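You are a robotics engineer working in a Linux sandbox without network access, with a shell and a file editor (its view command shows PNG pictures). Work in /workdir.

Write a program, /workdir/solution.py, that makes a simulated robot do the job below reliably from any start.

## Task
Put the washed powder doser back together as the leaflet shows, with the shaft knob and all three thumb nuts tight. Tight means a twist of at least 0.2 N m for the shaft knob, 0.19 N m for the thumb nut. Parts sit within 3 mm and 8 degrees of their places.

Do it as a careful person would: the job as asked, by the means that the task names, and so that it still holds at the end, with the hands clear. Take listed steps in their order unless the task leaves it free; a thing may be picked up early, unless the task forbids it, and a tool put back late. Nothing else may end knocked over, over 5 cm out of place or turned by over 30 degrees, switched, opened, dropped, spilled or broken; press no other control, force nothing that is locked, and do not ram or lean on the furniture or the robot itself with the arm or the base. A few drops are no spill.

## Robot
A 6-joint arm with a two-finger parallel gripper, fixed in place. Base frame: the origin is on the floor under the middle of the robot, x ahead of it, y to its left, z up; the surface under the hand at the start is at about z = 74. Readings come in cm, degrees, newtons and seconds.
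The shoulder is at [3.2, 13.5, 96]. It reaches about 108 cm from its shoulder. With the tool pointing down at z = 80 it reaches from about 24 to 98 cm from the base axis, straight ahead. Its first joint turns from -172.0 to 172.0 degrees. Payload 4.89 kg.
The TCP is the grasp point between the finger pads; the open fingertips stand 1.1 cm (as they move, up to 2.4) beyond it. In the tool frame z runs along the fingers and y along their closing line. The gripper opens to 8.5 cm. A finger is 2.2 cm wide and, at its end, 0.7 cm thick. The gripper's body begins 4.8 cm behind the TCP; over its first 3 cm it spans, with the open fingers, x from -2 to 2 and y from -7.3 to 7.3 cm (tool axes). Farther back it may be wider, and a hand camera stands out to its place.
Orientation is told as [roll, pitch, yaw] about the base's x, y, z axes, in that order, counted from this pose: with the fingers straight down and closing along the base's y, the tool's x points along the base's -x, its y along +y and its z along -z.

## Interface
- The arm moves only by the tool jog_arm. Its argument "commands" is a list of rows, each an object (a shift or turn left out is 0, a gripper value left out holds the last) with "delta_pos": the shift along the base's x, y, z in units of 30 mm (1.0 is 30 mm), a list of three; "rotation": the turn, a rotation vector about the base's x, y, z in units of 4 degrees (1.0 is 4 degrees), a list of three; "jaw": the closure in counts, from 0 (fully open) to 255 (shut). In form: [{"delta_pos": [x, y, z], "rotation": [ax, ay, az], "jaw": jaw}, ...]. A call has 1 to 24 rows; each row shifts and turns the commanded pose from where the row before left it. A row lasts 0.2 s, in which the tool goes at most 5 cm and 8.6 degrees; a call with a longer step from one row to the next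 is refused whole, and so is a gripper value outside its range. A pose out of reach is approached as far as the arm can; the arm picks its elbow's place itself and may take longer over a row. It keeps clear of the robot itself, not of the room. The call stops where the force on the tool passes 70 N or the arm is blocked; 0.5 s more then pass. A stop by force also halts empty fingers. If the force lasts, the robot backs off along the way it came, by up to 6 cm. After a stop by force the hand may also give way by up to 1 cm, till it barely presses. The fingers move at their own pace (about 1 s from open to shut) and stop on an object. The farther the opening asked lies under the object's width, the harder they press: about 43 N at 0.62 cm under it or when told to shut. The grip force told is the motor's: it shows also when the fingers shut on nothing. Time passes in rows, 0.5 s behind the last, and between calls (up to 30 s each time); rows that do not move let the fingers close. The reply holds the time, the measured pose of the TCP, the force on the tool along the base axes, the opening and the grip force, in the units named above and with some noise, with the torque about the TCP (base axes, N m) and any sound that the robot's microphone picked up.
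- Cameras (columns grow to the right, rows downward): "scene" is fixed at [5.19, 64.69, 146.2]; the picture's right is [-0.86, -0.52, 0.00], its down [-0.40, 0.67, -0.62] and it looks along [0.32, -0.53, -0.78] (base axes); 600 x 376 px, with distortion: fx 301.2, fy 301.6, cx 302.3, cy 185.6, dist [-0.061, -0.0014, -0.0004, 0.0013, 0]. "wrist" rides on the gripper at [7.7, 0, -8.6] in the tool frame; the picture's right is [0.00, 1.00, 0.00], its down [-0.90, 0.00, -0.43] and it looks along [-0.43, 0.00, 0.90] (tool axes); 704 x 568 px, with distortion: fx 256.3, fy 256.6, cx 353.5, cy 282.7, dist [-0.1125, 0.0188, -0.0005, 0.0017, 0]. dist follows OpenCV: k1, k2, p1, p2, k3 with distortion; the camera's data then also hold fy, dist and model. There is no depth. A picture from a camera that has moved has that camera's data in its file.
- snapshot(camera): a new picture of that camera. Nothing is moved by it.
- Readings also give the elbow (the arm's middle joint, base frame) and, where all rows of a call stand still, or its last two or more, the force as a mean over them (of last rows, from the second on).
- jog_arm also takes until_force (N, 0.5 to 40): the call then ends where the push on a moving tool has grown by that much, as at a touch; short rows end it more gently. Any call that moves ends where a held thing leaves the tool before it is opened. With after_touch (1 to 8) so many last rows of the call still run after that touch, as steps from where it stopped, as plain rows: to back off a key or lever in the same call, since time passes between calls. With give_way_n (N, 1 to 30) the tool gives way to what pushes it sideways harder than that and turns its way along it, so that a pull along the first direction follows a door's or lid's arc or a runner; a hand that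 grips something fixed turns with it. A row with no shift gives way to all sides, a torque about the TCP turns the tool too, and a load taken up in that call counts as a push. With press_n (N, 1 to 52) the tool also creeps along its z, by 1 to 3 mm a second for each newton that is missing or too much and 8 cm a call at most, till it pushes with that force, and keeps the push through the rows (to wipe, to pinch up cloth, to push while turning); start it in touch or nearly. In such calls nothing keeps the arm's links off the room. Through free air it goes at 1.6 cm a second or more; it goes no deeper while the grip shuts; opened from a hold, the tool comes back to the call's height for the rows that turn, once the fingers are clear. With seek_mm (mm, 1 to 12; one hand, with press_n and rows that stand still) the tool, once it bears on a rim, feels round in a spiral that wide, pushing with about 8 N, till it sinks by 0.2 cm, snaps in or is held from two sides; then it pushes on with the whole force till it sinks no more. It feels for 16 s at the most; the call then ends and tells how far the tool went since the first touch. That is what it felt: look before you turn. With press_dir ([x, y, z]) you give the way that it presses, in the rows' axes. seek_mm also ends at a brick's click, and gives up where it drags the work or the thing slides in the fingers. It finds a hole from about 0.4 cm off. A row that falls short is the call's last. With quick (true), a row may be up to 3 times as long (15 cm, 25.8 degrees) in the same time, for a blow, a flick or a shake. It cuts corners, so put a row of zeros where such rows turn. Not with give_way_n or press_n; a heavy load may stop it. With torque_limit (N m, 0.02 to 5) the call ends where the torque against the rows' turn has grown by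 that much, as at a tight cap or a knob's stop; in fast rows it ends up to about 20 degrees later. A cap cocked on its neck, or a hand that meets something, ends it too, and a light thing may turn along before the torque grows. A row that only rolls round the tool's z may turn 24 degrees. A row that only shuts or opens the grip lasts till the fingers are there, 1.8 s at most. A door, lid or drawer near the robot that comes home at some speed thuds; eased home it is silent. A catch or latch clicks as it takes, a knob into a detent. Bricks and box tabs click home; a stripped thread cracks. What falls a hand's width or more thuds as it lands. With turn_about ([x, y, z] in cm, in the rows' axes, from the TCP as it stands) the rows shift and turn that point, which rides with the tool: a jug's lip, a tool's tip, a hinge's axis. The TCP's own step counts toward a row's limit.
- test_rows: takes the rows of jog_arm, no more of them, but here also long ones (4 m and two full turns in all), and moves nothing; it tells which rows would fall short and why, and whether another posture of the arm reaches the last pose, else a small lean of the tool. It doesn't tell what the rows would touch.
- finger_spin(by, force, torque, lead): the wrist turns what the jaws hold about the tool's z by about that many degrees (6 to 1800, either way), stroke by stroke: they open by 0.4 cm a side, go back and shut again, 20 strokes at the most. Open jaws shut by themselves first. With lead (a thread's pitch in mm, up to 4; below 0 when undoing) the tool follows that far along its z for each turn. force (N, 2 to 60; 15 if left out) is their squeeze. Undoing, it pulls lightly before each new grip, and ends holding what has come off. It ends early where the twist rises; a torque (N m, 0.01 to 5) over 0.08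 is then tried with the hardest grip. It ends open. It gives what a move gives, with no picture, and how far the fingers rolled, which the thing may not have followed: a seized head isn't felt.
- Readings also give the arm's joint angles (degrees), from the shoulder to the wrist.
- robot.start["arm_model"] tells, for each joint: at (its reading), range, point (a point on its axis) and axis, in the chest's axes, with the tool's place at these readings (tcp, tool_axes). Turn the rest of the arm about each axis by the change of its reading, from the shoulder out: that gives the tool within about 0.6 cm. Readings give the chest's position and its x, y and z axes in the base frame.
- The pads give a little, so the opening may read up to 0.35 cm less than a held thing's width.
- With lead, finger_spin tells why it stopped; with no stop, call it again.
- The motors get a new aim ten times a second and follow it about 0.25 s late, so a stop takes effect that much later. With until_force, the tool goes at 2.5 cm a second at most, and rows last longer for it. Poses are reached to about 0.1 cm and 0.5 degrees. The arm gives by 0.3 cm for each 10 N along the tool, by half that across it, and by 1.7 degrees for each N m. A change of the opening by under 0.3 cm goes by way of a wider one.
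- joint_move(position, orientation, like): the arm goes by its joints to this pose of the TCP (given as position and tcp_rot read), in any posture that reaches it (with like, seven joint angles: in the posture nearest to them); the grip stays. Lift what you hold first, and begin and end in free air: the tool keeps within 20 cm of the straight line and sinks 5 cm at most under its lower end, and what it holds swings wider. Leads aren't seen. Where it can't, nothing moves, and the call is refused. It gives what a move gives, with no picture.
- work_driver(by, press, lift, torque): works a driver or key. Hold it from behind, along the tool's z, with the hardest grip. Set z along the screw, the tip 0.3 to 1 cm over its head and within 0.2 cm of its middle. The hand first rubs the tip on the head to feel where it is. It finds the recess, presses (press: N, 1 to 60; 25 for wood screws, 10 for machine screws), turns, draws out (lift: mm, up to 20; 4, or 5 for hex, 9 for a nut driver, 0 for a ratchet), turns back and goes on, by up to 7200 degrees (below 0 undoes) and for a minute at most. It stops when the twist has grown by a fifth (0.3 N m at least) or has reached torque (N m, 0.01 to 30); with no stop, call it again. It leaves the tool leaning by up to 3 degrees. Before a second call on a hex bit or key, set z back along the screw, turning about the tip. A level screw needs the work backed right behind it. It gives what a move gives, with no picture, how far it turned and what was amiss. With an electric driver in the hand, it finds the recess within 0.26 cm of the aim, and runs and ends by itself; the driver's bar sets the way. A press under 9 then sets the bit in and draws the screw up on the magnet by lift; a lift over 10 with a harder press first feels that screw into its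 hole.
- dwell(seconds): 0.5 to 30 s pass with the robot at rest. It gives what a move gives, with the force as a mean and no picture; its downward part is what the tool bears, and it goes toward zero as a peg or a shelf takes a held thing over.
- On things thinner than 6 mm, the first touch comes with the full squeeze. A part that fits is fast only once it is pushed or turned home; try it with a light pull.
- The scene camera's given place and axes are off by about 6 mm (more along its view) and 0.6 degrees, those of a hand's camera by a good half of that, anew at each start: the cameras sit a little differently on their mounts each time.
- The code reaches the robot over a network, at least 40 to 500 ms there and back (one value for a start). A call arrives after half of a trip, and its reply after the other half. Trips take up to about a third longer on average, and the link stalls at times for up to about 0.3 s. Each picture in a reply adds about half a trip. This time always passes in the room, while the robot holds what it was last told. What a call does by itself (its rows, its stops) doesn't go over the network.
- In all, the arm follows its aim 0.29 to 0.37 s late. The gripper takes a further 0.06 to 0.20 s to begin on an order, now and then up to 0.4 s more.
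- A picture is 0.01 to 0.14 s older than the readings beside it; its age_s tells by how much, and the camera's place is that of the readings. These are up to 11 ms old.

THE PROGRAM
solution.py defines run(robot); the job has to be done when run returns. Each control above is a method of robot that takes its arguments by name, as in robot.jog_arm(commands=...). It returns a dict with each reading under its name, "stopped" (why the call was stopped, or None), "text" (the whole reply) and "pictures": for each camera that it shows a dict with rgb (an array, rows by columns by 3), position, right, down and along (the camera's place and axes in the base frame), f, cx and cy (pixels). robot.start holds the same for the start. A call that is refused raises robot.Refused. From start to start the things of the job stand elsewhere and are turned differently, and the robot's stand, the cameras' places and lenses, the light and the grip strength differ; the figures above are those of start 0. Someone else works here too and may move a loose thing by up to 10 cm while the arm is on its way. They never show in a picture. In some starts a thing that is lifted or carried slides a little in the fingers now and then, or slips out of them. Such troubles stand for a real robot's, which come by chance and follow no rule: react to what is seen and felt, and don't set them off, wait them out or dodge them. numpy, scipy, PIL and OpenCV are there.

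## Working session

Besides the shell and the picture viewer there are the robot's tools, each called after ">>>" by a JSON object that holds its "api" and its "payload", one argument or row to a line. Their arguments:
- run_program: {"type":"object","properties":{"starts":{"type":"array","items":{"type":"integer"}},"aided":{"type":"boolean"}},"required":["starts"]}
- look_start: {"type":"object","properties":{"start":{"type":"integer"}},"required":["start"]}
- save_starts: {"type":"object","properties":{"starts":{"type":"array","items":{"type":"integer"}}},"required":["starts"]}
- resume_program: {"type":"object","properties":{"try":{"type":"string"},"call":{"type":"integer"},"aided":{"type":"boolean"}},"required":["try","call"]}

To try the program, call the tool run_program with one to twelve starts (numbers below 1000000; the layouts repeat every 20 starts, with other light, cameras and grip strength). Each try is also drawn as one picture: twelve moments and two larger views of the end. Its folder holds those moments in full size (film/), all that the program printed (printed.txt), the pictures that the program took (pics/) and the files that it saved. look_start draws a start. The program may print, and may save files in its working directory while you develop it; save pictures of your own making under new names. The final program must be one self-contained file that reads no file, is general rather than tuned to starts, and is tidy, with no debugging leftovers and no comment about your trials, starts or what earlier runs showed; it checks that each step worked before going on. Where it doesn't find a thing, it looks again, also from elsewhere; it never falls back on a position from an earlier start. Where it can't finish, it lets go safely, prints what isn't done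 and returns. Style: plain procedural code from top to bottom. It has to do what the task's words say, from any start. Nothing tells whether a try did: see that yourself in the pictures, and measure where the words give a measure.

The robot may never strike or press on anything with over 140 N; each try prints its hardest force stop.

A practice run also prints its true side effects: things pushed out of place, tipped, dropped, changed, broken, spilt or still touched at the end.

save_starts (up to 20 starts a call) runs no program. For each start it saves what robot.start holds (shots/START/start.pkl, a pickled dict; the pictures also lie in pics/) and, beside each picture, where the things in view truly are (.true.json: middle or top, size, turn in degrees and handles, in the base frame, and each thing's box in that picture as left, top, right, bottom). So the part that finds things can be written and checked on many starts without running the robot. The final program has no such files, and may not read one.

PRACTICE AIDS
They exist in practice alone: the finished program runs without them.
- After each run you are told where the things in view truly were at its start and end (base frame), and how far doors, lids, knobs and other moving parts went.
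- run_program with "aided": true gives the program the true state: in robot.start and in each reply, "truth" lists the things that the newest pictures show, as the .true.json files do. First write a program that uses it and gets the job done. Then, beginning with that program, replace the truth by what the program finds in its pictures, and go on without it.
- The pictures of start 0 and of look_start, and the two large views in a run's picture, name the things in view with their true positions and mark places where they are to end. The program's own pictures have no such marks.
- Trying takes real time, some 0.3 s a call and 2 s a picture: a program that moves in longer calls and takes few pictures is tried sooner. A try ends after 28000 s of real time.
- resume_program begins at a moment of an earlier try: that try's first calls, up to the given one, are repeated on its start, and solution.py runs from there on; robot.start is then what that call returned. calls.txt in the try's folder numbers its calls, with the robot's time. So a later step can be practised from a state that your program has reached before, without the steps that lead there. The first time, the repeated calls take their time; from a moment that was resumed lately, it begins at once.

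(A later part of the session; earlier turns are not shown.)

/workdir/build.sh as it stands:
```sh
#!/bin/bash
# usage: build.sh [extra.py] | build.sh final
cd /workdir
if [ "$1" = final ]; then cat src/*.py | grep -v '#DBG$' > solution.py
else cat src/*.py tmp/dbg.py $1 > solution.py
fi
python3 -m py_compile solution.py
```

>>> {"api": "run_program", "payload": {
  "starts": [2014,2012,2015,2018,2024],
  "aided": true
}}

```text
start 2014: the program ran to its end; ended at 1328 s after 582 calls; force stops 0; side effects: none; picture: runs/035_start2014/film.png
truly, at the start (base frame, cm): white dosing disc middle [51.4, -24.7, 75.3], turned -42.0 degrees; blue dosing disc middle [34.7, -35.5, 75.1], turned -166.0 degrees; dosing sleeve middle [67.4, -18.7, 76.3], turned -159.0 degrees; dosing sleeve middle [72.7, -8.8, 76.3], turned 122.0 degrees; dosing sleeve middle [59.2, -11.5, 76.3], turned -19.0 degrees; dosing sleeve middle [85.0, 3.5, 76.3], turned -108.0 degrees; dosing sleeve middle [73.0, -29.0, 76.3], turned -41.0 degrees; dosing sleeve middle [54.7, -6.2, 76.3], turned -76.0 degrees; spacer ring middle [75.6, 11.2, 74.6], turned -70.0 degrees; powder wiper middle [25.3, -73.2, 75.1], turned 130.0 degrees; hopper bridge middle [61.6, -59.6, 74.5], turned 167.0 degrees; steel hopper middle [36.8, -63.7, 80.2], turned -126.0 degrees; lump screen middle [14.3, -61.7, 75.5], turned 153.0 degrees; hopper lid middle [23.0, -50.1, 75.5], turned -25.0 degrees; shaft knob middle [66.5, -4.2, 75.1], turned -44.0 degrees; thumb nut middle [78.9, -4.4, 74.8], turned -31.0 degrees
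truly, at the end (base frame, cm): white dosing disc middle [59.4, -38.2, 79.9], turned -77.0 degrees; blue dosing disc middle [59.4, -38.2, 83.5], turned -76.0 degrees; dosing sleeve middle [62.7, -41.7, 80.9], turned -178.0 degrees; dosing sleeve middle [64.1, -37.1, 80.9], turned 15.0 degrees; dosing sleeve middle [54.7, -39.3, 80.9], turned -21.0 degrees; dosing sleeve middle [56.1, -34.7, 80.9], turned -123.0 degrees; dosing sleeve middle [58.0, -42.8, 80.9], turned 124.0 degrees; dosing sleeve middle [60.8, -33.6, 80.9], turned -150.0 degrees; powder wiper middle [25.3, -73.2, 75.1], turned 130.0 degrees; hopper bridge middle [61.6, -59.6, 74.5], turned 167.0 degrees; steel hopper middle [36.8, -63.7, 80.2], turned -126.0 degrees; lump screen middle [14.3, -61.7, 75.5], turned 153.0 degrees; hopper lid middle [23.0, -50.1, 75.5], turned -25.0 degrees; shaft knob middle [66.5, -4.2, 75.1], turned -44.0 degrees; thumb nut middle [78.9, -4.4, 74.8], turned -31.0 degrees; thumb nut middle [69.4, -25.2, 74.8], turned 163.0 degrees
sleeve: it doesn't sit where it belongs
sleeve: it doesn't sit where it belongs
sleeve: it doesn't sit where it belongs
sleeve: it slipped out of the fingers
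blue disc: the move ended early (stopped in row 1: the held thing left the tool; the commanded pose is now the measured one)
Not done: the knob isn't fitted, the wiper isn't fitted, the nut isn't fitted, the bridge isn't fitted, the nut isn't fitted, the nut isn't fitted, the hopper isn't fitted, the screen isn't fitted, the lid isn't fitted.

start 2012: the program ran to its end; ended at 1390 s after 630 calls; force stops 0; side effects: none; picture: runs/035_start2012/film.png
truly, at the start (base frame, cm): white dosing disc middle [50.7, 52.9, 75.3], turned -93.0 degrees; blue dosing disc middle [48.4, 3.7, 75.1], turned -86.0 degrees; dosing sleeve middle [66.9, 46.3, 76.3], turned 26.0 degrees; dosing sleeve middle [67.2, 67.9, 76.3], turned -120.0 degrees; dosing sleeve middle [73.6, 79.9, 76.3], turned 40.0 degrees; dosing sleeve middle [57.5, 29.7, 76.3], turned -107.0 degrees; dosing sleeve middle [64.0, 60.4, 76.3], turned 15.0 degrees; dosing sleeve middle [54.7, 64.7, 76.3], turned 79.0 degrees; spacer ring middle [72.4, 50.3, 74.6], turned 97.0 degrees; powder wiper middle [75.9, 10.9, 75.1], turned -4.0 degrees; hopper bridge middle [48.6, 29.1, 74.5], turned -92.0 degrees; steel hopper middle [72.3, -5.4, 80.2], turned -107.0 degrees; lump screen middle [47.9, -10.8, 75.5], turned -75.0 degrees; hopper lid middle [54.9, -25.0, 75.5], turned -91.0 degrees; shaft knob middle [53.1, 75.8, 75.1], turned 22.0 degrees; thumb nut middle [65.3, 54.7, 74.8], turned -106.0 degrees
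truly, at the end (base frame, cm): white dosing disc middle [69.0, 30.0, 79.9], turned -152.0 degrees; blue dosing disc middle [69.0, 30.0, 83.5], turned -31.0 degrees; dosing sleeve middle [71.3, 25.8, 80.9], turned 55.0 degrees; dosing sleeve middle [66.5, 25.9, 80.9], turned -74.0 degrees; dosing sleeve middle [64.2, 30.1, 80.9], turned 7.0 degrees; dosing sleeve middle [73.8, 29.9, 80.9], turned -111.0 degrees; dosing sleeve middle [71.5, 34.1, 80.9], turned 56.0 degrees; dosing sleeve middle [66.7, 34.2, 80.9], turned 15.0 degrees; powder wiper middle [75.9, 10.9, 75.1], turned -4.0 degrees; hopper bridge middle [48.6, 29.1, 74.5], turned -92.0 degrees; steel hopper middle [72.3, -5.4, 80.2], turned -107.0 degrees; lump screen middle [47.9, -10.8, 75.5], turned -75.0 degrees; hopper lid middle [54.9, -25.0, 75.5], turned -91.0 degrees; shaft knob middle [53.1, 75.8, 75.1], turned 22.0 degrees; thumb nut middle [65.3, 54.7, 74.8], turned -106.0 degrees; thumb nut middle [79.7, 47.9, 74.8], turned 149.0 degrees
sleeve: it doesn't sit where it belongs
sleeve: it doesn't sit where it belongs
sleeve: it slipped out of the fingers
sleeve: it doesn't sit where it belongs
blue disc: the move ended early (stopped in row 9: the held thing left the tool; the commanded pose is now the measured one)
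Not done: the knob isn't fitted, the wiper isn't fitted, the nut isn't fitted, the bridge isn't fitted, the nut isn't fitted, the nut isn't fitted, the hopper isn't fitted, the screen isn't fitted, the lid isn't fitted.

start 2015: the program ran to its end; ended at 1238 s after 563 calls; force stops 0; side effects: none; picture: runs/035_start2015/film.png
truly, at the start (base frame, cm): white dosing disc middle [59.5, -1.3, 75.3], turned -133.0 degrees; blue dosing disc middle [24.3, -37.9, 75.1], turned -16.0 degrees; dosing sleeve middle [77.7, -22.4, 76.3], turned -150.0 degrees; dosing sleeve middle [69.8, 8.9, 76.3], turned -137.0 degrees; dosing sleeve middle [69.2, -23.7, 76.3], turned -55.0 degrees; dosing sleeve middle [89.6, -5.8, 76.3], turned 22.0 degrees; dosing sleeve middle [67.3, -45.1, 76.3], turned 43.0 degrees; dosing sleeve middle [64.7, -20.7, 76.3], turned 55.0 degrees; spacer ring middle [78.3, -5.4, 74.6], turned 149.0 degrees; powder wiper middle [38.5, -47.6, 75.7], turned -135.0 degrees; hopper bridge middle [45.5, -22.4, 74.5], turned 10.0 degrees; steel hopper middle [48.7, -50.7, 79.6], turned -56.0 degrees; lump screen middle [21.0, -73.9, 75.5], turned -52.0 degrees; hopper lid middle [8.7, -50.4, 75.5], turned 21.0 degrees; shaft knob middle [91.1, 8.1, 75.1], turned -38.0 degrees; thumb nut middle [63.3, 12.0, 74.8], turned -147.0 degrees
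truly, at the end (base frame, cm): white dosing disc middle [55.9, -34.7, 79.9], turned 163.0 degrees; blue dosing disc middle [55.8, -34.7, 83.5], turned -16.0 degrees; dosing sleeve middle [57.2, -30.0, 80.9], turned 178.0 degrees; dosing sleeve middle [51.2, -35.8, 80.9], turned 102.0 degrees; dosing sleeve middle [54.5, -39.3, 80.9], turned 32.0 degrees; dosing sleeve middle [52.5, -31.2, 80.9], turned 5.0 degrees; dosing sleeve middle [59.2, -38.1, 80.9], turned 43.0 degrees; dosing sleeve middle [60.5, -33.5, 80.9], turned -64.0 degrees; powder wiper middle [38.5, -47.6, 75.7], turned -135.0 degrees; hopper bridge middle [45.4, -22.4, 74.5], turned 10.0 degrees; steel hopper middle [48.7, -50.7, 79.6], turned -56.0 degrees; lump screen middle [21.0, -73.9, 75.5], turned -52.0 degrees; hopper lid middle [8.7, -50.4, 75.5], turned 21.0 degrees; shaft knob middle [91.1, 8.1, 75.1], turned -38.0 degrees; thumb nut middle [63.3, 12.0, 74.8], turned -147.0 degrees; thumb nut middle [88.5, 13.2, 74.8], turned -107.0 degrees
ring: it slipped out of the fingers
sleeve: it doesn't sit where it belongs
sleeve: it doesn't sit where it belongs
sleeve: it slipped out of the fingers
sleeve: the move ended early (stopped in row 15: the held thing left the tool; the commanded pose is now the measured one)
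sleeve: the move ended early (out of reach)
Not done: the knob isn't fitted, the wiper isn't fitted, the nut isn't fitted, the bridge isn't fitted, the nut isn't fitted, the nut isn't fitted, the hopper isn't fitted, the screen isn't fitted, the lid isn't fitted.

start 2018: the program ran to its end; ended at 1217 s after 519 calls; force stops 0; side effects: none; picture: runs/035_start2018/film.png
truly, at the start (base frame, cm): white dosing disc middle [62.0, -32.8, 75.3], turned -129.0 degrees; blue dosing disc middle [28.7, -70.0, 75.1], turned -136.0 degrees; dosing sleeve middle [37.4, -51.5, 76.3], turned 77.0 degrees; dosing sleeve middle [74.6, -42.9, 76.3], turned 137.0 degrees; dosing sleeve middle [70.5, -52.3, 76.3], turned 167.0 degrees; dosing sleeve middle [83.2, -49.2, 76.3], turned -142.0 degrees; dosing sleeve middle [80.0, -34.6, 76.3], turned 109.0 degrees; dosing sleeve middle [63.1, -50.3, 76.3], turned -20.0 degrees; spacer ring middle [72.0, -59.0, 74.6], turned 139.0 degrees; powder wiper middle [48.5, -79.6, 75.6], turned 12.0 degrees; hopper bridge middle [47.7, -57.0, 74.5], turned 27.0 degrees; steel hopper middle [46.0, -92.2, 80.2], turned -140.0 degrees; lump screen middle [17.8, -94.6, 75.5], turned -55.0 degrees; hopper lid middle [11.6, -83.1, 75.5], turned -158.0 degrees; shaft knob middle [67.7, -20.5, 75.1], turned 89.0 degrees; thumb nut middle [77.7, -26.2, 74.8], turned -103.0 degrees
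truly, at the end (base frame, cm): white dosing disc middle [59.4, -66.5, 79.9], turned -135.0 degrees; blue dosing disc middle [59.4, -66.5, 83.5], turned -135.0 degrees; dosing sleeve middle [64.0, -65.3, 80.9], turned 31.0 degrees; dosing sleeve middle [60.6, -61.8, 80.9], turned 107.0 degrees; dosing sleeve middle [58.2, -71.1, 80.9], turned 161.0 degrees; dosing sleeve middle [56.0, -63.1, 80.9], turned -123.0 degrees; dosing sleeve middle [54.8, -67.8, 80.9], turned 18.0 degrees; dosing sleeve middle [62.8, -69.9, 80.9], turned 25.0 degrees; powder wiper middle [48.5, -79.6, 75.6], turned 12.0 degrees; hopper bridge middle [47.7, -57.0, 74.5], turned 27.0 degrees; steel hopper middle [46.0, -92.2, 80.2], turned -140.0 degrees; lump screen middle [17.8, -94.6, 75.5], turned -55.0 degrees; hopper lid middle [11.6, -83.1, 75.5], turned -158.0 degrees; shaft knob middle [67.7, -20.5, 75.1], turned 89.0 degrees; thumb nut middle [77.7, -26.2, 74.8], turned -103.0 degrees; thumb nut middle [67.7, -47.0, 74.8], turned 105.0 degrees
sleeve: it doesn't sit where it belongs
sleeve: the fingers didn't close on it
sleeve: it doesn't sit where it belongs
sleeve: it doesn't sit where it belongs
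Not done: the knob isn't fitted, the wiper isn't fitted, the nut isn't fitted, the bridge isn't fitted, the nut isn't fitted, the nut isn't fitted, the hopper isn't fitted, the screen isn't fitted, the lid isn't fitted.

start 2024: the program ran to its end; ended at 1735 s after 693 calls; force stops 0; side effects: none; picture: runs/035_start2024/film.png
truly, at the start (base frame, cm): white dosing disc middle [35.7, 39.1, 75.3], turned -68.0 degrees; blue dosing disc middle [35.4, -3.8, 75.1], turned 8.0 degrees; dosing sleeve middle [65.3, 53.1, 76.3], turned -155.0 degrees; dosing sleeve middle [65.0, 36.8, 76.3], turned -173.0 degrees; dosing sleeve middle [44.9, 54.3, 76.3], turned 68.0 degrees; dosing sleeve middle [64.7, 23.1, 76.3], turned 32.0 degrees; dosing sleeve middle [63.0, 46.8, 76.3], turned -168.0 degrees; dosing sleeve middle [54.1, 62.5, 76.3], turned -157.0 degrees; spacer ring middle [50.6, 42.3, 74.6], turned -14.0 degrees; powder wiper middle [31.5, -19.5, 75.1], turned -75.0 degrees; hopper bridge middle [36.1, 14.6, 74.5], turned 0.0 degrees; steel hopper middle [78.1, 1.0, 79.6], turned -81.0 degrees; lump screen middle [61.6, -35.8, 75.5], turned 0.0 degrees; hopper lid middle [33.6, -33.0, 75.5], turned -42.0 degrees; shaft knob middle [47.6, 60.0, 75.1], turned 170.0 degrees; thumb nut middle [34.2, 24.6, 74.8], turned -159.0 degrees
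truly, at the end (base frame, cm): 
white disc: it isn't where it was
sleeve: it doesn't sit where it belongs
sleeve: it doesn't sit where it belongs
sleeve: it doesn't sit where it belongs
sleeve: the fingers met something on their way down
sleeve: the fingers met something on their way down
sleeve: the fingers met something on their way down
Not done: the knob isn't fitted, the wiper isn't fitted, the nut isn't fitted, the bridge isn't fitted, the nut isn't fitted, the nut isn't fitted, the hopper isn't fitted, the screen isn't fitted, the lid isn't fitted.
```

```bash
cd /workdir && grep -B9 -A6 "out of reach" runs/035_start2015/log.txt | grep -v "steady" | cut -c1-160; grep -n "out of reach" runs/035_start2015/trace.txt | cut -c1-420; echo; grep -B12 "fingers met" runs/035_start2024/log.txt | grep -v "steady" | cut -c1-140; grep -c "leant\|was blocked" runs/035*/trace.txt
```

```text
[477 t1058 p164] plan sleeve -inf
[477 t1058 p164] detour 1.06
[477 t1058 p164] take sleeve [73.8 -9.9 75.6] tilt 90 grip [-1.13 -0.07  0.49] 3.2 lean 56
[486 t1081 p167] remeasure sleeve [-0.    0.02  0.04] [-0.1 -1.6  0.3] 0.85
[488 t1083 p168] remeasure sleeve [0.01 0.   0.02] [ 0.8 -0.7  0.1] 0.68
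[489 t1085 p168] HITCH sleeve the move ended early (out of reach) [75.5 -9.2 79.4] 4.06
[497 t1102 p171] missed {}
[497 t1102 p171] plan sleeve -inf
[497 t1102 p171] detour 1.05
489:489 jog_arm 3 {} time_s: 1084.6 | position: [75.47, -9.2, 79.39] | tcp_rot: [-0.2, 53.7, 11.3] | ft_force: [-0.1, -0.1, 1.1] | wrist_torque: [0.03, -0.03, 0.0] | width: 4.06 | finger_force: 0.0 | joint angles: [-12.1, 84.8, 0.0, 2.7, 36.2, 108.9, -14.4] | elbow: [47.4, -8.08, 99.68] | out of reach, approached as far as the arm can: row 1 (row 1: joint 3 at its end (1 is at the shoulder); short by 0.8 cm and 0.0 d

[462 t1127 p166] plan sleeve -inf
[462 t1127 p166] detour -0.89
[462 t1127 p166] take sleeve [56.6 10.5 79.4] tilt 35 grip [-1.42  0.03  4.53] 3.2 lean 1
[470 t1154 p169] remeasure sleeve [0.01 0.02 0.05] [ 0.5 -0.3  0.4] 0.69
[472 t1157 p170] remeasure sleeve [ 0.01 -0.02 -0.04] [-0.4  0.8  1.1] 0.59
[474 t1161 p170] down [-0.05 -0.1   0.9 ] [0.  0.1 1.2]
[476 t1165 p170] HITCH sleeve the fingers met something on their way down [56.1 11.7 91.8] 5.0
--
[517 t1281 p188] plan sleeve -inf
[517 t1281 p188] detour -0.92
[517 t1281 p188] take sleeve [56.6 10.5 79.4] tilt 35 grip [-1.57 -0.36  4.82] 3.2 lean 1
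[525 t1305 p191] remeasure sleeve [ 0.02 -0.01  0.02] [-0.2  0.6  1.4] 0.81
[527 t1307 p192] remeasure sleeve [0. 0. 0.] [ 0.2 -0.7 -1. ] 0.76
[529 t1312 p192] down [-0.06 -0.02  0.58] [ 0.  -0.3  1.1]
[531 t1316 p192] HITCH sleeve the fingers met something on their way down [56.2 11.8 91.8] 4.99
--
[573 t1438 p210] plan sleeve -inf
[573 t1438 p210] detour -1.05
[573 t1438 p210] take sleeve [56.6 10.5 79.4] tilt 36 grip [-1.74  0.29  4.61] 3.2 lean 5
[581 t1464 p213] remeasure sleeve [ 0.01  0.01 -0.04] [ 0.4 -0.2  0.2] 0.66
[583 t1466 p214] remeasure sleeve [-0.    0.01 -0.01] [ 0.2 -0.2 -0.6] 0.61
[585 t1470 p214] down [-0.09 -0.06  0.65] [ 0.4 -0.2 -0.2]
[587 t1474 p214] HITCH sleeve the fingers met something on their way down [56.2 11.3 91.8] 4.99
runs/035_start2012/trace.txt:0
runs/035_start2014/trace.txt:0
runs/035_start2015/trace.txt:0
runs/035_start2018/trace.txt:0
runs/035_start2024/trace.txt:0
```

```bash
cd /workdir && ./build.sh final && python3 tmp/lint.py; cp solution.py old/final_c.py; cp -r src old/src_11; ./build.sh
```

```text
attrs never read set()
unused top ['run']
undefined {'fault', 'hitch'}
long [] 2110
['    pale, table, light = pale_colour(colour), table_colour(colour), np.log(colour.sum(-1) + 30)', '    light = np.log(colour[..., 0] + colour[..., 2] + 30)']
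```

>>> {"api": "run_program", "payload": {
  "starts": [3000,3001,3002,3003,3004,3005,3006,3007,3008,3009,3010,3011]
}}

```text
start 3000: the program ran to its end; ended at 1020 s after 496 calls; force stops 0; side effects: none; picture: runs/036_start3000/film.png
truly, at the start (base frame, cm): white dosing disc middle [39.6, 47.3, 75.3], turned -94.0 degrees; blue dosing disc middle [36.7, 1.8, 75.1], turned 87.0 degrees; dosing sleeve middle [27.4, 56.7, 76.3], turned 74.0 degrees; dosing sleeve middle [42.5, 60.5, 76.3], turned 53.0 degrees; dosing sleeve middle [61.1, 54.0, 76.3], turned -167.0 degrees; dosing sleeve middle [53.8, 53.5, 76.3], turned -54.0 degrees; dosing sleeve middle [56.3, 41.1, 76.3], turned 133.0 degrees; dosing sleeve middle [60.7, 59.9, 76.3], turned -114.0 degrees; spacer ring middle [50.6, 73.3, 74.6], turned 169.0 degrees; powder wiper middle [51.7, 7.1, 75.6], turned 11.0 degrees; hopper bridge middle [39.6, 26.0, 74.5], turned -98.0 degrees; steel hopper middle [64.3, 10.4, 79.6], turned -153.0 degrees; lump screen middle [43.9, -18.2, 75.5], turned -1.0 degrees; hopper lid middle [30.4, -14.2, 75.5], turned 2.0 degrees; shaft knob middle [33.6, 72.8, 75.1], turned 75.0 degrees; thumb nut middle [48.3, 59.3, 74.8], turned 4.0 degrees
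truly, at the end (base frame, cm): white dosing disc middle [54.0, 25.0, 79.9], turned -150.0 degrees; blue dosing disc middle [54.0, 25.0, 83.5], turned 90.0 degrees; dosing sleeve middle [56.3, 20.9, 80.9], turned 0.0 degrees; dosing sleeve middle [51.6, 20.9, 80.9], turned 99.0 degrees; dosing sleeve middle [51.6, 29.2, 80.9], turned 118.0 degrees; dosing sleeve middle [56.4, 29.2, 80.9], turned -9.0 degrees; dosing sleeve middle [49.2, 25.0, 80.9], turned -145.0 degrees; powder wiper middle [50.0, 32.0, 84.5], turned -90.0 degrees; hopper bridge middle [58.7, 25.0, 85.7], turned 90.0 degrees; steel hopper middle [58.7, 25.0, 89.0], turned -140.0 degrees; hopper lid middle [58.8, 25.0, 95.5], turned 77.0 degrees; shaft knob middle [54.0, 25.0, 85.7], turned -172.0 degrees; thumb nut middle [58.8, 35.0, 87.0], turned 121.0 degrees; thumb nut middle [50.0, 35.0, 86.5], turned -33.0 degrees; thumb nut middle [58.8, 15.0, 87.0], turned -37.0 degrees; leaflet middle [76.9, 46.7, 87.3], turned -95.0 degrees
The doser is assembled.

start 3001: the program ran to its end; ended at 1119 s after 590 calls; force stops 0; side effects: none; picture: runs/036_start3001/film.png
truly, at the start (base frame, cm): white dosing disc middle [61.9, -1.3, 75.3], turned -132.0 degrees; blue dosing disc middle [28.7, -36.6, 75.1], turned -128.0 degrees; dosing sleeve middle [68.0, -41.5, 76.3], turned -143.0 degrees; dosing sleeve middle [44.1, -23.0, 76.3], turned 143.0 degrees; dosing sleeve middle [49.6, -18.5, 76.3], turned 28.0 degrees; dosing sleeve middle [74.9, -10.2, 76.3], turned -116.0 degrees; dosing sleeve middle [68.1, -16.5, 76.3], turned 159.0 degrees; dosing sleeve middle [67.7, 13.8, 76.3], turned -173.0 degrees; spacer ring middle [74.0, -19.5, 74.6], turned -82.0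 degrees; powder wiper middle [59.8, -50.0, 75.1], turned -178.0 degrees; hopper bridge middle [41.6, -13.6, 74.5], turned 44.0 degrees; steel hopper middle [33.6, -54.4, 80.2], turned -135.0 degrees; lump screen middle [25.1, -67.8, 75.5], turned 149.0 degrees; hopper lid middle [10.6, -49.0, 75.5], turned -159.0 degrees; shaft knob middle [87.6, -10.4, 75.1], turned 140.0 degrees; thumb nut middle [78.3, 10.7, 74.8], turned -157.0 degrees
truly, at the end (base frame, cm): white dosing disc middle [59.4, -31.1, 79.9], turned -134.0 degrees; blue dosing disc middle [59.4, -31.1, 83.5], turned -75.0 degrees; dosing sleeve middle [56.0, -27.8, 80.9], turned 159.0 degrees; dosing sleeve middle [64.0, -29.8, 80.9], turned 104.0 degrees; dosing sleeve middle [54.7, -32.4, 80.9], turned 139.0 degrees; dosing sleeve middle [60.6, -26.5, 80.9], turned 85.0 degrees; dosing sleeve middle [58.2, -35.7, 80.9], turned 37.0 degrees; powder wiper middle [61.5, -23.4, 84.5], turned -134.0 degrees; hopper bridge middle [62.8, -34.4, 85.7], turned -135.0 degrees; steel hopper middle [62.8, -34.4, 89.0], turned -107.0 degrees; hopper lid middle [62.8, -34.5, 95.5], turned -99.0 degrees; shaft knob middle [59.4, -31.1, 85.7], turned -111.0 degrees; thumb nut middle [55.7, -41.6, 87.0], turned -78.0 degrees; thumb nut middle [69.9, -27.4, 87.0], turned 144.0 degrees; thumb nut middle [63.6, -21.2, 86.5], turned -136.0 degrees; leaflet middle [92.5, -31.6, 87.3], turned -136.0 degrees
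The doser is assembled.

start 3002: the program ran to its end; ended at 1616 s after 723 calls; force stops 0; side effects: none; picture: runs/036_start3002/film.png
truly, at the start (base frame, cm): white dosing disc middle [75.4, -0.8, 75.3], turned -142.0 degrees; blue dosing disc middle [42.9, -33.1, 75.1], turned -139.0 degrees; dosing sleeve middle [100.6, -13.9, 76.3], turned 123.0 degrees; dosing sleeve middle [93.8, -19.7, 76.3], turned 164.0 degrees; dosing sleeve middle [91.7, 8.7, 76.3], turned 71.0 degrees; dosing sleeve middle [86.1, 15.9, 76.3], turned 92.0 degrees; dosing sleeve middle [90.8, -12.9, 76.3], turned -132.0 degrees; dosing sleeve middle [84.9, 6.5, 76.3], turned 15.0 degrees; spacer ring middle [93.2, 20.8, 74.6], turned 87.0 degrees; powder wiper middle [51.5, -23.3, 75.1], turned 163.0 degrees; hopper bridge middle [64.1, -24.2, 74.5], turned -143.0 degrees; steel hopper middle [66.1, -57.3, 79.6], turned -114.0 degrees; lump screen middle [40.1, -65.2, 75.5], turned -129.0 degrees; hopper lid middle [31.0, -45.7, 75.5], turned -40.0 degrees; shaft knob middle [105.6, -1.3, 75.1], turned -47.0 degrees; thumb nut middle [81.5, -19.4, 74.8], turned 65.0 degrees
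truly, at the end (base frame, cm): white dosing disc middle [73.6, -31.1, 79.9], turned 165.0 degrees; blue dosing disc middle [73.6, -31.1, 83.5], turned -135.0 degrees; dosing sleeve middle [78.2, -29.9, 80.9], turned 167.0 degrees; dosing sleeve middle [72.4, -35.8, 80.9], turned -12.0 degrees; dosing sleeve middle [70.2, -27.8, 80.9], turned 58.0 degrees; dosing sleeve middle [68.9, -32.3, 80.9], turned -28.0 degrees; dosing sleeve middle [74.8, -26.6, 80.9], turned -60.0 degrees; powder wiper middle [75.6, -23.4, 84.5], turned -135.0 degrees; hopper bridge middle [77.0, -34.5, 85.7], turned -135.0 degrees; steel hopper middle [77.0, -34.5, 89.0], turned -99.0 degrees; hopper lid middle [77.0, -34.5, 95.5], turned 5.0 degrees; shaft knob middle [73.5, -31.1, 85.7], turned 12.0 degrees; thumb nut middle [77.8, -21.2, 86.5], turned 163.0 degrees; thumb nut middle [69.9, -41.6, 87.0], turned 58.0 degrees; thumb nut middle [84.0, -27.4, 87.0], turned -87.0 degrees; wiper rest middle [54.4, -41.7, 74.8], turned -135.0 degrees
sleeve: it slipped out of the fingers
sleeve: the move ended early (stopped in row 9: the held thing left the tool; the commanded pose is now the measured one)
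The doser is assembled.

start 3003: the program ran to its end; ended at 1226 s after 646 calls; force stops 0; side effects: none; picture: runs/036_start3003/film.png
truly, at the start (base frame, cm): white dosing disc middle [69.2, -3.2, 75.3], turned 46.0 degrees; blue dosing disc middle [31.6, -28.0, 75.1], turned -137.0 degrees; dosing sleeve middle [44.5, -10.2, 76.3], turned 112.0 degrees; dosing sleeve middle [77.1, -20.3, 76.3], turned -177.0 degrees; dosing sleeve middle [83.1, -7.8, 76.3], turned -85.0 degrees; dosing sleeve middle [55.4, 3.0, 76.3], turned 110.0 degrees; dosing sleeve middle [74.2, 10.9, 76.3], turned 76.0 degrees; dosing sleeve middle [85.2, 0.9, 76.3], turned 106.0 degrees; spacer ring middle [79.0, 15.8, 74.6], turned -175.0 degrees; powder wiper middle [44.3, -38.3, 75.7], turned -118.0 degrees; hopper bridge middle [53.2, -18.5, 74.5], turned -118.0 degrees; steel hopper middle [55.6, -44.6, 79.6], turned 72.0 degrees; lump screen middle [27.7, -53.9, 75.5], turned -147.0 degrees; hopper lid middle [18.0, -40.7, 75.5], turned -123.0 degrees; shaft knob middle [94.5, 10.1, 75.1], turned -92.0 degrees; thumb nut middle [89.4, -15.3, 74.8], turned 74.0 degrees
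truly, at the end (base frame, cm): white dosing disc middle [62.9, -27.6, 79.9], turned 44.0 degrees; blue dosing disc middle [63.0, -27.6, 83.5], turned -135.0 degrees; dosing sleeve middle [67.6, -26.4, 80.9], turned 172.0 degrees; dosing sleeve middle [64.3, -23.0, 80.9], turned -149.0 degrees; dosing sleeve middle [59.6, -24.2, 80.9], turned 111.0 degrees; dosing sleeve middle [61.7, -32.2, 80.9], turned 16.0 degrees; dosing sleeve middle [58.4, -28.8, 80.9], turned 0.0 degrees; powder wiper middle [65.0, -19.9, 84.5], turned -135.0 degrees; hopper bridge middle [66.4, -31.0, 85.7], turned 45.0 degrees; steel hopper middle [66.3, -31.0, 89.0], turned 88.0 degrees; hopper lid middle [66.4, -30.9, 95.5], turned -78.0 degrees; shaft knob middle [62.9, -27.6, 85.7], turned 11.0 degrees; thumb nut middle [67.2, -17.7, 86.5], turned -140.0 degrees; thumb nut middle [59.2, -38.1, 87.0], turned 80.0 degrees; thumb nut middle [73.4, -23.9, 87.0], turned 3.0 degrees; leaflet middle [97.6, -26.4, 87.3], turned -134.0 degrees
knob: it isn't where it was
The doser is assembled.

start 3004: the program ran to its end; ended at 1234 s after 531 calls; force stops 0; side effects: none; picture: runs/036_start3004/film.png
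truly, at the start (base frame, cm): white dosing disc middle [35.7, 39.1, 75.3], turned -68.0 degrees; blue dosing disc middle [35.4, -3.8, 75.1], turned 8.0 degrees; dosing sleeve middle [65.3, 53.1, 76.3], turned -155.0 degrees; dosing sleeve middle [65.0, 36.8, 76.3], turned -173.0 degrees; dosing sleeve middle [44.9, 54.3, 76.3], turned 68.0 degrees; dosing sleeve middle [64.7, 23.1, 76.3], turned 32.0 degrees; dosing sleeve middle [63.0, 46.8, 76.3], turned -168.0 degrees; dosing sleeve middle [54.1, 62.5, 76.3], turned -157.0 degrees; spacer ring middle [50.6, 42.3, 74.6], turned -14.0 degrees; powder wiper middle [31.5, -19.5, 75.1], turned -75.0 degrees; hopper bridge middle [36.1, 14.6, 74.5], turned 0.0 degrees; steel hopper middle [78.1, 1.0, 79.6], turned -81.0 degrees; lump screen middle [61.6, -35.8, 75.5], turned 0.0 degrees; hopper lid middle [33.6, -33.0, 75.5], turned -42.0 degrees; shaft knob middle [47.6, 60.0, 75.1], turned 170.0 degrees; thumb nut middle [34.2, 24.6, 74.8], turned -159.0 degrees
truly, at the end (base frame, cm): white dosing disc middle [54.0, 15.0, 79.9], turned -89.0 degrees; blue dosing disc middle [54.0, 15.0, 83.5], turned 31.0 degrees; dosing sleeve middle [49.2, 15.0, 80.9], turned -156.0 degrees; dosing sleeve middle [56.4, 19.2, 80.9], turned 97.0 degrees; dosing sleeve middle [51.6, 10.9, 80.9], turned -53.0 degrees; dosing sleeve middle [51.6, 19.2, 80.9], turned 132.0 degrees; dosing sleeve middle [56.5, 10.9, 80.9], turned 144.0 degrees; powder wiper middle [50.0, 22.0, 84.5], turned -90.0 degrees; hopper bridge middle [58.8, 15.0, 85.7], turned 90.0 degrees; steel hopper middle [58.9, 15.0, 89.0], turned -66.0 degrees; hopper lid middle [58.8, 15.1, 95.5], turned 33.0 degrees; shaft knob middle [54.0, 15.0, 85.7],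 turned -63.0 degrees; thumb nut middle [58.8, 5.0, 87.0], turned -57.0 degrees; thumb nut middle [50.0, 25.0, 86.5], turned 26.0 degrees; thumb nut middle [58.8, 25.0, 87.0], turned 109.0 degrees; leaflet middle [80.3, 34.0, 87.3], turned -92.0 degrees
The doser is assembled.

start 3005: the program ran to its end; ended at 1137 s after 628 calls; force stops 0; side effects: none; picture: runs/036_start3005/film.png
truly, at the start (base frame, cm): white dosing disc middle [71.9, 4.9, 75.3], turned -122.0 degrees; blue dosing disc middle [35.2, -26.5, 75.1], turned -136.0 degrees; dosing sleeve middle [87.3, -13.8, 76.3], turned -12.0 degrees; dosing sleeve middle [56.8, -0.8, 76.3], turned 166.0 degrees; dosing sleeve middle [93.1, -9.4, 76.3], turned 145.0 degrees; dosing sleeve middle [42.4, -10.5, 76.3], turned -41.0 degrees; dosing sleeve middle [80.7, -10.0, 76.3], turned -148.0 degrees; dosing sleeve middle [82.0, -19.1, 76.3], turned 162.0 degrees; spacer ring middle [91.7, 28.7, 74.6], turned -10.0 degrees; powder wiper middle [55.0, -56.8, 75.1], turned 109.0 degrees; hopper bridge middle [57.3, -12.2, 74.5], turned -139.0 degrees; steel hopper middle [60.0, -39.2, 79.6], turned 61.0 degrees; lump screen middle [31.8, -44.9, 75.5], turned -150.0 degrees; hopper lid middle [19.8, -35.4, 75.5], turned -95.0 degrees; shaft knob middle [89.8, 20.6, 75.1], turned -11.0 degrees; thumb nut middle [50.1, -10.7, 74.8], turned 159.0 degrees
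truly, at the end (base frame, cm): white dosing disc middle [66.5, -24.1, 79.9], turned -135.0 degrees; blue dosing disc middle [66.5, -24.1, 83.5], turned -135.0 degrees; dosing sleeve middle [67.7, -19.4, 80.9], turned -57.0 degrees; dosing sleeve middle [63.0, -20.6, 80.9], turned 150.0 degrees; dosing sleeve middle [65.3, -28.7, 80.9], turned 11.0 degrees; dosing sleeve middle [61.9, -25.3, 80.9], turned 18.0 degrees; dosing sleeve middle [71.2, -22.9, 80.9], turned -90.0 degrees; powder wiper middle [68.6, -16.3, 84.5], turned -134.0 degrees; hopper bridge middle [69.8, -27.5, 85.7], turned 45.0 degrees; steel hopper middle [69.8, -27.5, 89.0], turned 64.0 degrees; hopper lid middle [69.8, -27.5, 95.5], turned -35.0 degrees; shaft knob middle [66.5, -24.1, 85.7], turned 71.0 degrees; thumb nut middle [70.7, -14.2, 86.5], turned -78.0 degrees; thumb nut middle [62.8, -34.5, 87.0], turned 55.0 degrees; thumb nut middle [76.9, -20.4, 87.0], turned -26.0 degrees; leaflet middle [100.3, -23.6, 87.3], turned -132.0 degrees
The doser is assembled.

start 3006: the program ran to its end; ended at 1669 s after 865 calls; force stops 0; side effects: none; picture: runs/036_start3006/film.png
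truly, at the start (base frame, cm): white dosing disc middle [57.3, -1.6, 75.3], turned -128.0 degrees; blue dosing disc middle [27.6, -29.7, 75.1], turned -145.0 degrees; dosing sleeve middle [71.6, 17.5, 76.3], turned -10.0 degrees; dosing sleeve middle [71.8, -4.0, 76.3], turned -53.0 degrees; dosing sleeve middle [83.0, 14.0, 76.3], turned -111.0 degrees; dosing sleeve middle [75.2, -15.8, 76.3], turned 8.0 degrees; dosing sleeve middle [85.7, -11.4, 76.3], turned -134.0 degrees; dosing sleeve middle [81.8, -5.6, 76.3], turned 24.0 degrees; spacer ring middle [73.4, 8.2, 74.6], turned -88.0 degrees; powder wiper middle [12.3, -52.0, 75.1], turned 103.0 degrees; hopper bridge middle [44.7, -14.2, 74.5], turned -25.0 degrees; steel hopper middle [55.6, -45.0, 79.6], turned -39.0 degrees; lump screen middle [25.9, -62.3, 75.5], turned 101.0 degrees; hopper lid middle [15.9, -39.5, 75.5], turned 47.0 degrees; shaft knob middle [65.5, -15.4, 75.1], turned -179.0 degrees; thumb nut middle [44.2, 1.7, 74.8], turned 14.0 degrees
truly, at the end (base frame, cm): white dosing disc middle [55.8, -27.6, 79.9], turned -134.0 degrees; blue dosing disc middle [55.8, -27.6, 83.5], turned -75.0 degrees; dosing sleeve middle [52.4, -24.2, 80.9], turned -44.0 degrees; dosing sleeve middle [54.6, -32.1, 80.9], turned 30.0 degrees; dosing sleeve middle [51.3, -28.9, 80.9], turned -91.0 degrees; dosing sleeve middle [60.5, -26.3, 80.9], turned 121.0 degrees; dosing sleeve middle [57.0, -22.9, 80.9], turned -30.0 degrees; powder wiper middle [57.9, -19.8, 84.5], turned -135.0 degrees; hopper bridge middle [59.2, -31.0, 85.7], turned -135.0 degrees; steel hopper middle [59.2, -31.1, 89.0], turned -29.0 degrees; hopper lid middle [59.2, -31.0, 95.5], turned 92.0 degrees; shaft knob middle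 [55.9, -27.6, 85.7], turned 68.0 degrees; thumb nut middle [60.1, -17.7, 86.5], turned 101.0 degrees; thumb nut middle [66.3, -23.9, 87.0], turned -82.0 degrees; thumb nut middle [52.2, -38.0, 87.0], turned 21.0 degrees; leaflet middle [90.7, -29.1, 87.3], turned -135.0 degrees
white disc: the move ended early (stopped in row 13: the held thing left the tool; the commanded pose is now the measured one)
sleeve: it isn't where it was
sleeve: the move ended early (stopped in row 2: the held thing left the tool; the commanded pose is now the measured one)
sleeve: the move ended early (stopped in row 7: the held thing left the tool; the commanded pose is now the measured one)
sleeve: the move ended early (stopped in row 22: the held thing left the tool; the commanded pose is now the measured one)
nut: the move ended early (stopped in row 11: the held thing left the tool; the commanded pose is now the measured one)
hopper: it slipped out of the fingers
screen: it slipped out of the fingers
The doser is assembled.

start 3007: the program ran to its end; ended at 1335 s after 730 calls; force stops 0; side effects: none; picture: runs/036_start3007/film.png
truly, at the start (base frame, cm): white dosing disc middle [58.8, -7.4, 75.3], turned -145.0 degrees; blue dosing disc middle [18.4, -36.0, 75.1], turned -144.0 degrees; dosing sleeve middle [62.3, -20.9, 76.3], turned 139.0 degrees; dosing sleeve middle [71.8, 17.3, 76.3], turned 144.0 degrees; dosing sleeve middle [79.1, -3.8, 76.3], turned -156.0 degrees; dosing sleeve middle [68.9, -16.4, 76.3], turned 156.0 degrees; dosing sleeve middle [70.5, -25.1, 76.3], turned 99.0 degrees; dosing sleeve middle [56.9, 7.9, 76.3], turned 67.0 degrees; spacer ring middle [73.5, -0.2, 74.6], turned 156.0 degrees; powder wiper middle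 [45.5, -49.5, 75.1], turned 52.0 degrees; hopper bridge middle [43.6, -23.6, 74.5], turned -141.0 degrees; steel hopper middle [38.4, -62.4, 79.6], turned 131.0 degrees; lump screen middle [13.1, -54.6, 75.5], turned 116.0 degrees; hopper lid middle [25.9, -20.4, 75.5], turned -159.0 degrees; shaft knob middle [83.8, 2.5, 75.1], turned -97.0 degrees; thumb nut middle [43.9, -8.9, 74.8], turned 45.0 degrees
truly, at the end (base frame, cm): white dosing disc middle [52.3, -31.1, 79.9], turned 164.0 degrees; blue dosing disc middle [52.3, -31.1, 83.5], turned -135.0 degrees; dosing sleeve middle [51.0, -35.7, 80.9], turned 84.0 degrees; dosing sleeve middle [49.0, -27.6, 80.9], turned -151.0 degrees; dosing sleeve middle [53.7, -26.5, 80.9], turned 111.0 degrees; dosing sleeve middle [57.0, -29.9, 80.9], turned 15.0 degrees; dosing sleeve middle [47.6, -32.3, 80.9], turned -53.0 degrees; powder wiper middle [54.4, -23.3, 84.5], turned -137.0 degrees; hopper bridge middle [55.8, -34.5, 85.7], turned -135.0 degrees; steel hopper middle [55.8, -34.4, 89.0], turned 161.0 degrees; hopper lid middle [55.8, -34.5, 95.5], turned -128.0 degrees; shaft knob middle [52.3, -31.1, 85.7], turned -3.0 degrees; thumb nut middle [56.6, -21.2, 86.5], turned -80.0 degrees; thumb nut middle [48.6, -41.6, 87.0], turned -28.0 degrees; thumb nut middle [62.8, -27.4, 87.0], turned 97.0 degrees; leaflet middle [85.0, -34.1, 87.3], turned -130.0 degrees
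The doser is assembled.

start 3008: the program ran to its end; ended at 1725 s after 800 calls; force stops 0; side effects: none; picture: runs/036_start3008/film.png
truly, at the start (base frame, cm): white dosing disc middle [49.6, -7.0, 75.3], turned 142.0 degrees; blue dosing disc middle [22.5, -34.3, 75.1], turned -139.0 degrees; dosing sleeve middle [61.0, -19.1, 76.3], turned 108.0 degrees; dosing sleeve middle [67.9, -29.6, 76.3], turned 104.0 degrees; dosing sleeve middle [67.3, 0.1, 76.3], turned 111.0 degrees; dosing sleeve middle [74.3, -2.6, 76.3], turned -126.0 degrees; dosing sleeve middle [63.7, 7.9, 76.3], turned 25.0 degrees; dosing sleeve middle [66.5, -14.6, 76.3], turned -163.0 degrees; spacer ring middle [75.3, -19.8, 74.6], turned -6.0 degrees; powder wiper middle [33.6, -45.0, 75.4], turned -62.0 degrees; hopper bridge middle [35.0, -24.0, 74.5], turned -20.0 degrees; steel hopper middle [46.8, -61.9, 79.6], turned -50.0 degrees; lump screen middle [5.6, -56.3, 75.5], turned 49.0 degrees; hopper lid middle [9.0, -43.2, 75.5], turned -56.0 degrees; shaft knob middle [67.8, 18.8, 75.1], turned 172.0 degrees; thumb nut middle [68.8, 10.7, 74.8], turned -142.0 degrees
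truly, at the end (base frame, cm): white dosing disc middle [48.8, -34.7, 79.9], turned 106.0 degrees; blue dosing disc middle [48.8, -34.6, 83.5], turned -135.0 degrees; dosing sleeve middle [53.4, -33.4, 80.9], turned 17.0 degrees; dosing sleeve middle [45.4, -31.3, 80.9], turned 96.0 degrees; dosing sleeve middle [44.2, -36.0, 80.9], turned 130.0 degrees; dosing sleeve middle [47.7, -39.3, 80.9], turned -124.0 degrees; dosing sleeve middle [50.0, -30.1, 80.9], turned 152.0 degrees; powder wiper middle [50.9, -26.9, 84.5], turned -135.0 degrees; hopper bridge middle [52.1, -38.0, 85.7], turned -135.0 degrees; steel hopper middle [52.2, -38.0, 89.0], turned -37.0 degrees; hopper lid middle [52.1, -38.0, 95.5], turned 5.0 degrees; shaft knob middle [48.8, -34.6, 85.7], turned -125.0 degrees; thumb nut middle [45.1, -45.1, 87.0], turned -75.0 degrees; thumb nut middle [53.0, -24.7, 86.5], turned 43.0 degrees; thumb nut middle [59.3, -31.0, 87.0], turned 30.0 degrees; wiper rest middle [32.7, -42.5, 74.8], turned -129.0 degrees
The doser is assembled.

start 3009: the program ran to its end; ended at 986 s after 489 calls; force stops 0; side effects: none; picture: runs/036_start3009/film.png
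truly, at the start (base frame, cm): white dosing disc middle [50.9, -5.0, 75.3], turned -135.0 degrees; blue dosing disc middle [23.4, -30.3, 75.1], turned 77.0 degrees; dosing sleeve middle [28.5, -16.3, 76.3], turned -35.0 degrees; dosing sleeve middle [61.0, -26.2, 76.3], turned 111.0 degrees; dosing sleeve middle [58.8, -16.2, 76.3], turned 49.0 degrees; dosing sleeve middle [78.9, -9.9, 76.3], turned 138.0 degrees; dosing sleeve middle [49.6, -19.6, 76.3], turned -147.0 degrees; dosing sleeve middle [66.6, -15.9, 76.3], turned -69.0 degrees; spacer ring middle [76.1, 7.5, 74.6], turned -37.0 degrees; powder wiper middle [30.5, -46.6, 75.7], turned -100.0 degrees; hopper bridge middle [39.1, -18.9, 74.5], turned -45.0 degrees; steel hopper middle [38.1, -54.8, 79.6], turned 147.0 degrees; lump screen middle [13.8, -66.0, 75.5], turned -39.0 degrees; hopper lid middle [13.3, -45.2, 75.5], turned -127.0 degrees; shaft knob middle [60.6, 3.4, 75.1], turned 82.0 degrees; thumb nut middle [69.2, -20.8, 74.8], turned -27.0 degrees
truly, at the end (base frame, cm): white dosing disc middle [48.8, -34.7, 79.9], turned -134.0 degrees; blue dosing disc middle [48.8, -34.7, 83.5], turned 105.0 degrees; dosing sleeve middle [44.1, -36.0, 80.9], turned -93.0 degrees; dosing sleeve middle [49.9, -30.0, 80.9], turned 18.0 degrees; dosing sleeve middle [47.6, -39.4, 80.9], turned 94.0 degrees; dosing sleeve middle [53.4, -33.4, 80.9], turned 151.0 degrees; dosing sleeve middle [45.4, -31.4, 80.9], turned -55.0 degrees; powder wiper middle [50.9, -26.9, 84.5], turned -135.0 degrees; hopper bridge middle [52.2, -38.1, 85.7], turned -135.0 degrees; steel hopper middle [52.2, -38.1, 89.0], turned 164.0 degrees; hopper lid middle [52.1, -38.0, 95.5], turned -67.0 degrees; shaft knob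 middle [48.8, -34.7, 85.7], turned 174.0 degrees; thumb nut middle [59.2, -31.0, 87.0], turned 96.0 degrees; thumb nut middle [45.1, -45.1, 87.0], turned -138.0 degrees; thumb nut middle [53.0, -24.8, 86.5], turned 101.0 degrees; wiper rest middle [29.8, -45.8, 74.8], turned -150.0 degrees
The doser is assembled.

start 3010: the program ran to its end; ended at 1381 s after 643 calls; force stops 0; side effects: none; picture: runs/036_start3010/film.png
truly, at the start (base frame, cm): white dosing disc middle [58.5, 7.6, 75.3], turned 50.0 degrees; blue dosing disc middle [27.4, -26.0, 75.1], turned 142.0 degrees; dosing sleeve middle [72.5, 18.7, 76.3], turned -114.0 degrees; dosing sleeve middle [91.9, 2.0, 76.3], turned 105.0 degrees; dosing sleeve middle [87.6, 15.1, 76.3], turned -44.0 degrees; dosing sleeve middle [68.5, -33.8, 76.3], turned 170.0 degrees; dosing sleeve middle [74.0, 8.5, 76.3], turned 20.0 degrees; dosing sleeve middle [86.3, 6.5, 76.3], turned 77.0 degrees; spacer ring middle [82.3, -7.3, 74.6], turned 111.0 degrees; powder wiper middle [41.2, -8.8, 75.1], turned -127.0 degrees; hopper bridge middle [49.7, -16.0, 74.5], turned -123.0 degrees; steel hopper middle [54.2, -49.3, 79.6], turned -4.0 degrees; lump screen middle [23.5, -45.3, 75.5], turned -112.0 degrees; hopper lid middle [15.0, -35.8, 75.5], turned -135.0 degrees; shaft knob middle [78.9, 15.5, 75.1], turned 113.0 degrees; thumb nut middle [78.6, 23.4, 74.8], turned -23.0 degrees
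truly, at the end (base frame, cm): white dosing disc middle [59.4, -24.0, 79.9], turned 45.0 degrees; blue dosing disc middle [59.4, -24.0, 83.5], turned 165.0 degrees; dosing sleeve middle [56.1, -20.6, 80.9], turned -128.0 degrees; dosing sleeve middle [60.7, -19.4, 80.9], turned 45.0 degrees; dosing sleeve middle [54.8, -25.2, 80.9], turned -165.0 degrees; dosing sleeve middle [58.2, -28.7, 80.9], turned -26.0 degrees; dosing sleeve middle [64.1, -22.8, 80.9], turned 120.0 degrees; powder wiper middle [61.5, -16.3, 84.5], turned -135.0 degrees; hopper bridge middle [62.8, -27.4, 85.7], turned 45.0 degrees; steel hopper middle [62.8, -27.4, 89.0], turned 11.0 degrees; hopper lid middle [62.8, -27.4, 95.5], turned -90.0 degrees; shaft knob middle [59.4, -24.0, 85.7], turned -171.0 degrees; thumb nut middle [55.7, -34.5, 87.0], turned 42.0 degrees; thumb nut middle [69.9, -20.4, 87.0], turned 38.0 degrees; thumb nut middle [63.6, -14.1, 86.5], turned -138.0 degrees; wiper rest middle [40.3, -34.6, 74.8], turned -135.0 degrees
sleeve: the move ended early (stopped in row 11: the held thing left the tool; the commanded pose is now the measured one)
sleeve: the move ended early (stopped in row 8: the held thing left the tool; the commanded pose is now the measured one)
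nut: the move ended early (stopped in row 22: the held thing left the tool; the commanded pose is now the measured one)
The doser is assembled.

start 3011: the program ran to its end; ended at 1032 s after 505 calls; force stops 0; side effects: none; picture: runs/036_start3011/film.png
truly, at the start (base frame, cm): white dosing disc middle [53.8, -2.9, 75.3], turned -132.0 degrees; blue dosing disc middle [21.3, -33.7, 75.1], turned -126.0 degrees; dosing sleeve middle [68.6, -9.5, 76.3], turned 170.0 degrees; dosing sleeve middle [41.5, 0.2, 76.3], turned -136.0 degrees; dosing sleeve middle [72.1, 13.3, 76.3], turned -93.0 degrees; dosing sleeve middle [75.5, -2.8, 76.3], turned 121.0 degrees; dosing sleeve middle [61.5, -15.6, 76.3], turned 156.0 degrees; dosing sleeve middle [73.4, -16.3, 76.3], turned 91.0 degrees; spacer ring middle [59.2, 7.7, 74.6], turned 108.0 degrees; powder wiper middle [35.6, -42.2, 75.6], turned 128.0 degrees; hopper bridge middle [32.0, -11.2, 74.5], turned 47.0 degrees; steel hopper middle [43.0, -52.2, 79.6], turned -19.0 degrees; lump screen middle [40.1, -24.1, 75.5], turned 84.0 degrees; hopper lid middle [9.8, -54.4, 75.5], turned -108.0 degrees; shaft knob middle [85.9, -3.7, 75.1], turned 28.0 degrees; thumb nut middle [66.1, 19.5, 74.8], turned -151.0 degrees
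truly, at the end (base frame, cm): white dosing disc middle [52.3, -31.1, 79.9], turned -135.0 degrees; blue dosing disc middle [52.3, -31.1, 83.5], turned -75.0 degrees; dosing sleeve middle [53.5, -26.5, 80.9], turned 111.0 degrees; dosing sleeve middle [48.9, -27.8, 80.9], turned -150.0 degrees; dosing sleeve middle [51.1, -35.8, 80.9], turned -150.0 degrees; dosing sleeve middle [47.7, -32.4, 80.9], turned 17.0 degrees; dosing sleeve middle [57.0, -29.9, 80.9], turned 1.0 degrees; powder wiper middle [54.4, -23.4, 84.5], turned -135.0 degrees; hopper bridge middle [55.8, -34.5, 85.7], turned -135.0 degrees; steel hopper middle [55.7, -34.5, 89.0], turned -3.0 degrees; hopper lid middle [55.7, -34.6, 95.5], turned -48.0 degrees; shaft knob middle [52.3, -31.1, 85.7], turned 179.0 degrees; thumb nut middle [48.6, -41.6, 87.0], turned -59.0 degrees; thumb nut middle [62.8, -27.4, 87.0], turned 132.0 degrees; thumb nut middle [56.6, -21.2, 86.5], turned -139.0 degrees; wiper rest middle [35.5, -40.8, 74.8], turned -137.0 degrees
knob: the move ended early (stopped in row 19: the held thing left the tool; the commanded pose is now the measured one)
The doser is assembled.
```

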